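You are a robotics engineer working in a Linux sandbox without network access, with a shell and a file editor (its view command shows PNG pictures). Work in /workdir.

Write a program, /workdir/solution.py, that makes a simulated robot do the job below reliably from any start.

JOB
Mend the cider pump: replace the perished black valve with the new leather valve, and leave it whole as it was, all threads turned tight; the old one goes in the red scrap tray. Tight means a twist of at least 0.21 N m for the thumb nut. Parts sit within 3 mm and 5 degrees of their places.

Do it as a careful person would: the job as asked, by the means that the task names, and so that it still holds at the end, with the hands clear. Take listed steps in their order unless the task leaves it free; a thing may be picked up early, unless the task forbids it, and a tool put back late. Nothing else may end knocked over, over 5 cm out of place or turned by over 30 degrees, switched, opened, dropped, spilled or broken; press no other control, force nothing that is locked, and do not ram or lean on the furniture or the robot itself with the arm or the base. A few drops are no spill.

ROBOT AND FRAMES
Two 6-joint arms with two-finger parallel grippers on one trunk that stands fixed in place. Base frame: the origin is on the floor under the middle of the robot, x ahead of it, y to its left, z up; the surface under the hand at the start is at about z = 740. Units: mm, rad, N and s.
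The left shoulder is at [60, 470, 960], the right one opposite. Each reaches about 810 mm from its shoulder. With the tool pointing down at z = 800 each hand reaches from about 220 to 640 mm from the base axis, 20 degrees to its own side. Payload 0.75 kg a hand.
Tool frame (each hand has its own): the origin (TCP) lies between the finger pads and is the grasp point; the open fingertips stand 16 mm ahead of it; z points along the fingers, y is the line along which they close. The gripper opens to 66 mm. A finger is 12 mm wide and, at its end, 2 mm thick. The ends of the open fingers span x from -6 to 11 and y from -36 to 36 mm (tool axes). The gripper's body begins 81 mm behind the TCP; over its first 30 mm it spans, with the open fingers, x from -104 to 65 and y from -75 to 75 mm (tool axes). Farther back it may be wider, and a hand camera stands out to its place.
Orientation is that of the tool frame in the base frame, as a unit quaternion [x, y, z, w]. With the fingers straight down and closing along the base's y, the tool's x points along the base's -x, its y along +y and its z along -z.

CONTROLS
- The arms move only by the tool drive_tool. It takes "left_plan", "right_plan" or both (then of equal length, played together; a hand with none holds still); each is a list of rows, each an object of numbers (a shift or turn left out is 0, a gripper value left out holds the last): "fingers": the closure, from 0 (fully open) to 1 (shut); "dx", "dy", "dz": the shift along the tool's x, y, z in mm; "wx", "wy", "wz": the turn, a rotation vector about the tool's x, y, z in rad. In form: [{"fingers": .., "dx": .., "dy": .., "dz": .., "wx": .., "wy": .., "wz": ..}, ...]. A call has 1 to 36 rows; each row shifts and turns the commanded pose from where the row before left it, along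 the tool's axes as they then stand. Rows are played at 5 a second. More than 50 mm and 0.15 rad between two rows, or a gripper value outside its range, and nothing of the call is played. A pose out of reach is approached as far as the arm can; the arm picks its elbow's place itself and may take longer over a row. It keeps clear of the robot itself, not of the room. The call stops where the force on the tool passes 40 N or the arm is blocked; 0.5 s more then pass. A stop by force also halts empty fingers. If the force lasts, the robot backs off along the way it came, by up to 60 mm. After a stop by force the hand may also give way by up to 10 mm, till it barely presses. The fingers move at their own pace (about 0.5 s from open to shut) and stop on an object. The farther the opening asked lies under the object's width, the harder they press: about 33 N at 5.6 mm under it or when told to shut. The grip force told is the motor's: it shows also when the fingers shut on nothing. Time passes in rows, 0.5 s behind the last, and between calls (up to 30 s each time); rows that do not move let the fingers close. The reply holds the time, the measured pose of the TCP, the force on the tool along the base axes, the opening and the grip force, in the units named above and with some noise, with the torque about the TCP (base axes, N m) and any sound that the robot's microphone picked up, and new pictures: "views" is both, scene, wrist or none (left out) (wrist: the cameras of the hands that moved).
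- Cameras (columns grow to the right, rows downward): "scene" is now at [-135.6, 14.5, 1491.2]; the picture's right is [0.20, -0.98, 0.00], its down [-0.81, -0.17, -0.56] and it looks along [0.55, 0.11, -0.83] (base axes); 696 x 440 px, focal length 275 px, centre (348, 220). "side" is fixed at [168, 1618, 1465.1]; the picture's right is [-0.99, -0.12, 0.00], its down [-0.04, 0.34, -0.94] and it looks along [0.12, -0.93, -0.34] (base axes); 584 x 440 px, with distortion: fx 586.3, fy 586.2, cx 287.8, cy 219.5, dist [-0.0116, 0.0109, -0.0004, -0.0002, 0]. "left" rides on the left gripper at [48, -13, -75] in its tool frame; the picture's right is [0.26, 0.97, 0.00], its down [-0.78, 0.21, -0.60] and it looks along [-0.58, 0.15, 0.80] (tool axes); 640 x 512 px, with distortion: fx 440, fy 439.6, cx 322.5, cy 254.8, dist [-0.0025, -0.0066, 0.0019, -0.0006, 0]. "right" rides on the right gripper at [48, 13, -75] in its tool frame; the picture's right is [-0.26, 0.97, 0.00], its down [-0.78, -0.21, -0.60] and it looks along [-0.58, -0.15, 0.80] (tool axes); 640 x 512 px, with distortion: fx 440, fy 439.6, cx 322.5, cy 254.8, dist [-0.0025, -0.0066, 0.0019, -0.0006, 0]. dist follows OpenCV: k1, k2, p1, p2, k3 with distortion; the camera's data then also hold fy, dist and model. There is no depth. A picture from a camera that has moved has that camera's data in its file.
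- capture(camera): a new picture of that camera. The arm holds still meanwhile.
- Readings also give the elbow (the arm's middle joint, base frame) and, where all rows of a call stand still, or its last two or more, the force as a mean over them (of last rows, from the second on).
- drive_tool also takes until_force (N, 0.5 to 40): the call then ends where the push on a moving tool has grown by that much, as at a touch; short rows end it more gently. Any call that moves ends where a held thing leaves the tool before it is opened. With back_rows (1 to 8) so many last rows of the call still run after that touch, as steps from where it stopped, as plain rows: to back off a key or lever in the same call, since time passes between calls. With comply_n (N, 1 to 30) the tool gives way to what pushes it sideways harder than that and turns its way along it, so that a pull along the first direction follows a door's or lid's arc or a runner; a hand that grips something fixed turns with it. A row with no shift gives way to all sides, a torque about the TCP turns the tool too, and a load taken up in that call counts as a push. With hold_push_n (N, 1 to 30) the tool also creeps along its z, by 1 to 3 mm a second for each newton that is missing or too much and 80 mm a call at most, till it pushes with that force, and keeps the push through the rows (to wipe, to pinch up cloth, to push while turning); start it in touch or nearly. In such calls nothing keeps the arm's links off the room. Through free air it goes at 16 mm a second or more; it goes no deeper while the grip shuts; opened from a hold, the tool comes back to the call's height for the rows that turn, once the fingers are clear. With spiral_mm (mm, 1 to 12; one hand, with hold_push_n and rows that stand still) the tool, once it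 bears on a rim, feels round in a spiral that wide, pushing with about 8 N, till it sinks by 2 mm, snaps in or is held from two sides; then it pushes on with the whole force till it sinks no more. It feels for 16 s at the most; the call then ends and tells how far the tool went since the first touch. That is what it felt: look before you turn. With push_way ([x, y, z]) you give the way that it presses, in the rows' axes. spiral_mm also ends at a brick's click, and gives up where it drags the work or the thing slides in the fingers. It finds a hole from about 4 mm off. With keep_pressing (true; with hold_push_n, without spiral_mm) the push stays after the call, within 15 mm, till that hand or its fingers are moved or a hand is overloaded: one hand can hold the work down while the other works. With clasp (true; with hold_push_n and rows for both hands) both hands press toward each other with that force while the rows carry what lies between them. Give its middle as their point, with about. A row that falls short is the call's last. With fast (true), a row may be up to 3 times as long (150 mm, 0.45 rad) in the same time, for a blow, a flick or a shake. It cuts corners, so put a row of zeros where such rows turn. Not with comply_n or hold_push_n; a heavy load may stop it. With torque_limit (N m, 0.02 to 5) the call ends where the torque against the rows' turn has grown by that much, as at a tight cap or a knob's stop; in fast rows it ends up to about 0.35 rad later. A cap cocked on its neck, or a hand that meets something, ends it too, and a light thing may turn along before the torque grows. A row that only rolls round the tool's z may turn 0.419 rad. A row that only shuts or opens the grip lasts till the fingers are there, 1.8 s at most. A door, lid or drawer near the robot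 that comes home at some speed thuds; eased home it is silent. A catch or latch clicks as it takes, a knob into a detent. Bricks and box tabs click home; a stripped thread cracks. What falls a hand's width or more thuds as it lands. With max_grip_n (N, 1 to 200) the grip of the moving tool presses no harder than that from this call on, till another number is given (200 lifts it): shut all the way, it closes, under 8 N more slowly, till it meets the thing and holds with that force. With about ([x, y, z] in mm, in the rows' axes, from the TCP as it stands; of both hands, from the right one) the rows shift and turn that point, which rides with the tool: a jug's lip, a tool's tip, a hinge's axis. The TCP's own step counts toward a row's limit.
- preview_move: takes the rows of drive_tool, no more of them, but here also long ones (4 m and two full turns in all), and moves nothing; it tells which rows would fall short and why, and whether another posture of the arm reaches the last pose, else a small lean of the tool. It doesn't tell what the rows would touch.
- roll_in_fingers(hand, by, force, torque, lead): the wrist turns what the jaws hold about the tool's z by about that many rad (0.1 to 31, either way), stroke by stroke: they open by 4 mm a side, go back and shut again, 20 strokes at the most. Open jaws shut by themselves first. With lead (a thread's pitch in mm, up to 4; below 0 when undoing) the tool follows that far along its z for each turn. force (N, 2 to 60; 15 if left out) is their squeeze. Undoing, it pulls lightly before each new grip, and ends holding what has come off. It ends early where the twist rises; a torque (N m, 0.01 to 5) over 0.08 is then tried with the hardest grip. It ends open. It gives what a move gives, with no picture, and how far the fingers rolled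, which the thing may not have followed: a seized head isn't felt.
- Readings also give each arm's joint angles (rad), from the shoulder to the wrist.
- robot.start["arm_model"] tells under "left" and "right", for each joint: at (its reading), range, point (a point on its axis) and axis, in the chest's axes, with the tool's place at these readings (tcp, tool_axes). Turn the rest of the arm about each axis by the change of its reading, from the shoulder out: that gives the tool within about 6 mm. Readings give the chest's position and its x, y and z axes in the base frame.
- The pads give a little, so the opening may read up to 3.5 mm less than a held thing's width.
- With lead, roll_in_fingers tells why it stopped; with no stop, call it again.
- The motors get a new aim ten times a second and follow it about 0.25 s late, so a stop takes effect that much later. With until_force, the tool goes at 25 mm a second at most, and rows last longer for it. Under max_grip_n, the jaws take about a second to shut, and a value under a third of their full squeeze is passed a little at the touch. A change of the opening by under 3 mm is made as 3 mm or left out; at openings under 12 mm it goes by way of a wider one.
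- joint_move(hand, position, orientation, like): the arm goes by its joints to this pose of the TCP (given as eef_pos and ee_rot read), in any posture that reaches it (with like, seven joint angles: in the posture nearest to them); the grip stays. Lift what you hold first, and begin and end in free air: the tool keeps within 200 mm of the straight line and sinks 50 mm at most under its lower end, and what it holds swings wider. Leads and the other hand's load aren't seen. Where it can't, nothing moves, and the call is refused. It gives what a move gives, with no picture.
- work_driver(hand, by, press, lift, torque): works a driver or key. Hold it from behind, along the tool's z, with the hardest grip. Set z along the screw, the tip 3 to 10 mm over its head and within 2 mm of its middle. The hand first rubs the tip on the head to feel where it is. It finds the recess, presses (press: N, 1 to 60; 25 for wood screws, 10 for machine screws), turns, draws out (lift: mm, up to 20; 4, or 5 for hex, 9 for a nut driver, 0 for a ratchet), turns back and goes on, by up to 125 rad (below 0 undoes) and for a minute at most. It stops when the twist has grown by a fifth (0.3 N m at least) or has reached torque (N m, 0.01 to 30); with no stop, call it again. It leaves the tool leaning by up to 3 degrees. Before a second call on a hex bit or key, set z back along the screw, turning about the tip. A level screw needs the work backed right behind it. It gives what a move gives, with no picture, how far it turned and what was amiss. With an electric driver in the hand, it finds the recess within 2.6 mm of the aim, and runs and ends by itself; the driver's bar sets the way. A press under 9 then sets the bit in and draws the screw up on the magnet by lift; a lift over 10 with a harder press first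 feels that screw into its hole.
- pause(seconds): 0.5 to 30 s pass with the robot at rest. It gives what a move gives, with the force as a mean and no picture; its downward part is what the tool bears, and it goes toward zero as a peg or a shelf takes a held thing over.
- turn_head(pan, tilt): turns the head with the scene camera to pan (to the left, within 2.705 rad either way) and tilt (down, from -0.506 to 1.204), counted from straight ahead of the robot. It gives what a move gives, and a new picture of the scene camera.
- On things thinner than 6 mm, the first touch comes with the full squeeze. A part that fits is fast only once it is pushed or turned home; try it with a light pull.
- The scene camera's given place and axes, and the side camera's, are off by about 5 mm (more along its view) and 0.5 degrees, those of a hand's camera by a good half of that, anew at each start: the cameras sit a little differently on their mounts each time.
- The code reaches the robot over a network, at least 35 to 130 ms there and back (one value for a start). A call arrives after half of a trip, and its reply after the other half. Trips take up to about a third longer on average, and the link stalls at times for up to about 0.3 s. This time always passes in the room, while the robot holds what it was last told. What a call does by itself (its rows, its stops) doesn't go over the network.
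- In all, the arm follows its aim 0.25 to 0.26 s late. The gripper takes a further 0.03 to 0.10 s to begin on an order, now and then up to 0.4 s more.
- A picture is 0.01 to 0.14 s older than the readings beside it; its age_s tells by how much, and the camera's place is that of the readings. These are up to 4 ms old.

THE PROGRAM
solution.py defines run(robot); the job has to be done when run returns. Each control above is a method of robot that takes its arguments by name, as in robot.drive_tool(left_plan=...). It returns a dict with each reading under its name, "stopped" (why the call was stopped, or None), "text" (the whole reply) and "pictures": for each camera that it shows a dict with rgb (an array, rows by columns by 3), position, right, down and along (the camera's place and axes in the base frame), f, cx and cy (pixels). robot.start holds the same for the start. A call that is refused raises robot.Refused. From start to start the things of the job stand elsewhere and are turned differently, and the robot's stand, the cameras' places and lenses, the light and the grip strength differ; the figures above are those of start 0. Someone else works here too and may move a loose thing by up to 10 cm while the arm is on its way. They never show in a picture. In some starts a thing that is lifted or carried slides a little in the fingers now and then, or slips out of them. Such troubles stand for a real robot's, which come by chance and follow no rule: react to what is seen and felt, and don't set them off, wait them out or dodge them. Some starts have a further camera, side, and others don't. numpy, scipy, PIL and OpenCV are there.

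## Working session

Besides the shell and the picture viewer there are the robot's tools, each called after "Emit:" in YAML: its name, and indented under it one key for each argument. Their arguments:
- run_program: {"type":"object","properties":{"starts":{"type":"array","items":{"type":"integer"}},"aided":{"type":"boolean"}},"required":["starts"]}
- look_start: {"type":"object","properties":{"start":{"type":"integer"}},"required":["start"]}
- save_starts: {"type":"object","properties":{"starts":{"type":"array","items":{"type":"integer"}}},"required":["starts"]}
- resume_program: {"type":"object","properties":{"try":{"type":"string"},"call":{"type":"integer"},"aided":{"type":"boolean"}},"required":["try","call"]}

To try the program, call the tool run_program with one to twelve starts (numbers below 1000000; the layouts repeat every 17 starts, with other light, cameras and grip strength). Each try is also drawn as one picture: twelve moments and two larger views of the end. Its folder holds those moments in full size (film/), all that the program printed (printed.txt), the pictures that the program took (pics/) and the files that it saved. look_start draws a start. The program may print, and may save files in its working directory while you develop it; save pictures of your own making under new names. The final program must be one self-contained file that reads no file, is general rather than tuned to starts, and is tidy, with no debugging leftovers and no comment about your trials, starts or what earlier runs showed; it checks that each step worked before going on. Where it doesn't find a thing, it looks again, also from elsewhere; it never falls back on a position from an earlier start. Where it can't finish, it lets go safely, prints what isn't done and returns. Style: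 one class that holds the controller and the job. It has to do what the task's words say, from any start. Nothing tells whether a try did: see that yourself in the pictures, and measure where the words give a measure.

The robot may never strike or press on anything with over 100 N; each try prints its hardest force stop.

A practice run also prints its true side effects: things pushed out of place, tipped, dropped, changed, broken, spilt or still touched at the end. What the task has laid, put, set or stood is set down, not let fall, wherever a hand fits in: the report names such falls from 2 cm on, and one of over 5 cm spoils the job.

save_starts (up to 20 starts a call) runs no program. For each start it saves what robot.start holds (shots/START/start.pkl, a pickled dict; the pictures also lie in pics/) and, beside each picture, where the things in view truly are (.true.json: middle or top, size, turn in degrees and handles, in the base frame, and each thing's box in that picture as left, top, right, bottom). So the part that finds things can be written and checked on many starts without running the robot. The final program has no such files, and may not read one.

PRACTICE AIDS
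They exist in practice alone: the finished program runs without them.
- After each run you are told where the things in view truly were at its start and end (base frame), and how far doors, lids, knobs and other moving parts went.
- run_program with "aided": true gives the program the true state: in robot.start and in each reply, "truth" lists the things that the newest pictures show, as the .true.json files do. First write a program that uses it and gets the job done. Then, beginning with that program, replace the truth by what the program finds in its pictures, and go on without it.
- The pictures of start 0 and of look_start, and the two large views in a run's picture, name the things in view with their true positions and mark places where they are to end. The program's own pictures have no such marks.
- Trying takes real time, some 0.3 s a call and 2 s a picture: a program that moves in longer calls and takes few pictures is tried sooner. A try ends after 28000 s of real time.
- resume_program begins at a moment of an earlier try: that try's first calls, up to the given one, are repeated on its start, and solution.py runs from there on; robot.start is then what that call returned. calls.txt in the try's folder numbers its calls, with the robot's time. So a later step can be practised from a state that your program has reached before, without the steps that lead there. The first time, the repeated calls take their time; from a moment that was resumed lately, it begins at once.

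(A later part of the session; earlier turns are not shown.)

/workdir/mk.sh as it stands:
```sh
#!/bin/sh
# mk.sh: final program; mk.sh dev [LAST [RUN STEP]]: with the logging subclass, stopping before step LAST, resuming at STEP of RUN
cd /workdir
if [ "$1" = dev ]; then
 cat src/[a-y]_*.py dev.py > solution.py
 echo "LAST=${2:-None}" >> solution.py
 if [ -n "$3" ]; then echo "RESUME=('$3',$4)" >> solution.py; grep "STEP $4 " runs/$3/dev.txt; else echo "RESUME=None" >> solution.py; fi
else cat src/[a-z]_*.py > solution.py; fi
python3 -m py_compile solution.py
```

Emit:
resume_program:
  try: "052_start241"
  call: 315
  aided: true

```text
start 241: the program ran to its end; ended at 590 s after 74 calls; force stops 0; side effects: none; picture: runs/054_start241/film.png
truly, at the start (base frame, mm): cider pump foot middle [403.0, -72.0, 822.0], turned -61.0 degrees; new leather valve middle [453.0, 282.0, 753.0], turned -88.0 degrees; copper barrel middle [403.0, -72.0, 836.0], turned -61.0 degrees; pump plunger middle [403.0, -73.0, 875.0], turned -61.0 degrees; pump head middle [387.0, -81.0, 899.0], turned -60.0 degrees; thumb nut middle [374.0, -22.0, 905.0], turned -60.0 degrees; thumb nut middle [432.0, -123.0, 905.0], turned -61.0 degrees; plunger grip middle [403.0, -73.0, 946.0], turned -61.0 degrees; red scrap tray top [457.0, -309.0, 744.0], turned -90.0 degrees
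truly, at the end (base frame, mm): cider pump foot middle [403.0, -73.0, 822.0], turned -61.0 degrees; new leather valve middle [453.0, 282.0, 753.0], turned -88.0 degrees; valve guard middle [323.0, -282.0, 753.0], turned -178.0 degrees; copper barrel middle [389.0, -441.0, 790.0], turned -69.0 degrees; pump plunger middle [290.0, -441.0, 802.0], turned -143.0 degrees; pump head middle [278.0, -427.0, 779.0], turned -143.0 degrees; thumb nut middle [290.0, -201.0, 749.0], turned 174.0 degrees; thumb nut middle [451.0, -440.0, 749.0], turned 120.0 degrees; plunger grip middle [290.0, -441.0, 873.0], turned -142.0 degrees; perished black valve middle [403.0, -73.0, 791.0], turned -61.0 degrees; red scrap tray top [457.0, -309.0, 744.0], turned -90.0 degrees; red scrap tray middle [457.0, -309.0, 752.0], turned -90.0 degrees; white spares dish middle [453.0, 282.0, 746.0], turned -88.0 degrees
  #13 t509 v4 barrel ok q0.85 c0.79 n211 d [-0.1 -0.3  0.1] tilt 0.2 err [-1.2 -0.9 -1.2] true [404.0, -73.0, 836.0] yaw -59 tilt 0
  #15 t512 settle x1 [ 0.2 -0.1 -0.6] [-0.1 -0.1 -0.3]
  #17 t514 clamp right barrel 54.7 33.0
  #24 t521 slide to 42 x7: 42.7 aside [-0.3 -0.   1. ] [ 1.  -0.1] F [2.2, 2.5, -10.0]
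  #25 t521 v5 barrel ok q0.95 c0.82 n225 d [392.1 -71.5 828.7] tilt 0.9 err [ 0.5 -4.7 -0.3] true [402.0, -73.0, 879.0] yaw -60 tilt 1
  #28 t528 v6 barrel ok q0.98 c0.91 n225 d [ 381.4 -440.2  772. ] tilt 0.4 err [ 2.7 -5.5  2. ] true [388.0, -441.0, 820.0] yaw -68 tilt 1
  #29 t530 settle x0 [-1.  -0.2 -0.3] [-0.1  0.2 -0.2]
  #34 t535 slide to -14 x5: 1.6 aside [-1.  -0.1  0.5] [-0.7 -1.4] F [-8.1, -1.4, 18.9]
  #34 t535 release barrel tilt 0.00
  #38 t539 v7 barrel ok q0.80 c0.78 n210 d [-0.1 -1.4  1.7] tilt 0.0 err [ 2.2 -5.   1.7] true [389.0, -441.0, 790.0] yaw -69 tilt 0
Done: barrel
  #38 t539 === STEP 1 guard
  #40 t544 v8 barrel ok q0.88 c0.89 n134 d [0.5 4.5 0.8] tilt 0.4 err [ 2.5 -0.2  2.5] true [389.0, -441.0, 790.0] yaw -69 tilt 0
  #42 t546 v9 plunger ok q0.76 c0.78 n287 d [-1.  -1.6  3.7] tilt 0.5 err [ 2.8 -1.6  3.3] true [290.0, -441.0, 802.0] yaw -143 tilt 0
  #42 t546 take guard right lean 0.90 merit 0.97 to [ 317. -280.  740.]
  #45 t553 v10 foot ok q0.87 c0.70 n392 d [-0.7 -3.2 -0.5] tilt 0.4 
  #45 t553 v10 guard ok q0.83 c1.00 n298 d [-1.  -0.2 -0.1] tilt 0.1 err [-1.  -0.2  0.4] true [403.0, -73.0, 799.0] yaw -63 tilt 0
  #46 t555 settle x0 [-0.4  0.7 -0.3] [-0.1  0.1 -0.2]
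  #47 t555 v11 foot ok q0.87 c0.72 n451 d [ 0.1  0.1 -0.1] tilt 0.1 
  #47 t555 v11 guard ok q0.85 c1.00 n369 d [ 0.3  0.1 -0.1] tilt 0.1 err [-0.8 -0.1  0.3] true [403.0, -73.0, 799.0] yaw -63 tilt 0
  #50 t559 settle x2 [ 0.7 -0.3 -0.8] [-0.6 -0.3 -0.5]
  #52 t561 clamp right guard 43.5 32.8
  #59 t568 slide to 30 x7: 31.2 aside [ 0.3 -0.3  0.5] [-0.2  1.3] F [1.3, 1.5, -5.1]
  #60 t568 v12 guard ok q0.91 c1.00 n467 d [0.8 0.2 0.1] tilt 0.8 err [ 0.3 -0.1 -0.4] true [403.0, -74.0, 831.0] yaw -64 tilt 0
  #62 t574 v13 guard ok q0.90 c1.00 n460 d [0.2 0.2 0. ] tilt 0.2 err [ 4.8 -2.9  0.3] true [321.0, -283.0, 785.0] yaw -178 tilt 0
  #63 t576 settle x0 [ 0.  -0.3 -0.6] [ 0.1 -0.4  0. ]
  #68 t580 slide to -14 x5: 0.0 aside [-0.1  0.5 -0.3] [-0.7 -0.9] F [-5.2, -3.2, 22.4]
  #68 t580 release guard tilt 0.00
  #72 t584 v14 guard ok q0.81 c1.00 n369 d [-0.7 -0.3  0.2] tilt 0.5 err [ 3.7 -3.3  0.7] true [323.0, -282.0, 753.0] yaw -178 tilt 0
Done: guard
```

```bash
cd /workdir && sh mk.sh && diff runs/052_start247/solution.py solution.py; grep -c '^class ' solution.py; awk 'length>120' solution.py; grep -nE "open\(|pickle|truth|imwrite|/workdir" solution.py; cd /tmp && python3 -c "
import importlib.util as u
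s=u.spec_from_file_location('s','/workdir/solution.py');m=u.module_from_spec(s);s.loader.exec_module(m);print('loads',m.run)"; cd /workdir; sed -n 1,8p runs/054_start241/dev.txt | cut -c1-140; grep PARENT runs/054_start241/dev.txt
```

```text
1268c1268,1270
<                 if name not in NUTS or parent != 'foot':
---
>                 if name in TALL and self.near_seat(name, seen.pose):
>                     self.stand(name, 'foot', seen.pose)
>                 elif name not in NUTS or parent != 'foot':
1
loads <function run at 0x7fcea7e2f060>
  #0 t487 === STEP 0 barrel
  #1 t490 went right [ 274.3  -93.4 1028.1] off [-2.3  0.2 11.6] 3s
  #2 t490 v0 foot ok q0.90 c0.81 n576 d [ 6.8 19.5  4.9] tilt 2.3 
  #2 t490 RECOVER barrel ['olution.py", line 2174, in spy', 'ution.py", line 2206, in after']
  #4 t493 went right [ 256.3 -108.8 1022.6] off [ 1.5 -1.3  3. ] 2s
  #5 t493 v1 barrel ok q0.94 c0.72 n126 d [ 9.6 24.1 18.6] tilt 0.3 err [-1.6  0.6 -1.4] true [404.0, -73.0, 836.0] yaw -59 tilt 0
  #5 t493 PARENT foot [-0.6 -0.4 44.6]
  #6 t497 went right [ 162.5 -413.9 1022.3] off [-0.5  1.1 -1.2] 4s
  #5 t493 PARENT foot [-0.6 -0.4 44.6]
```

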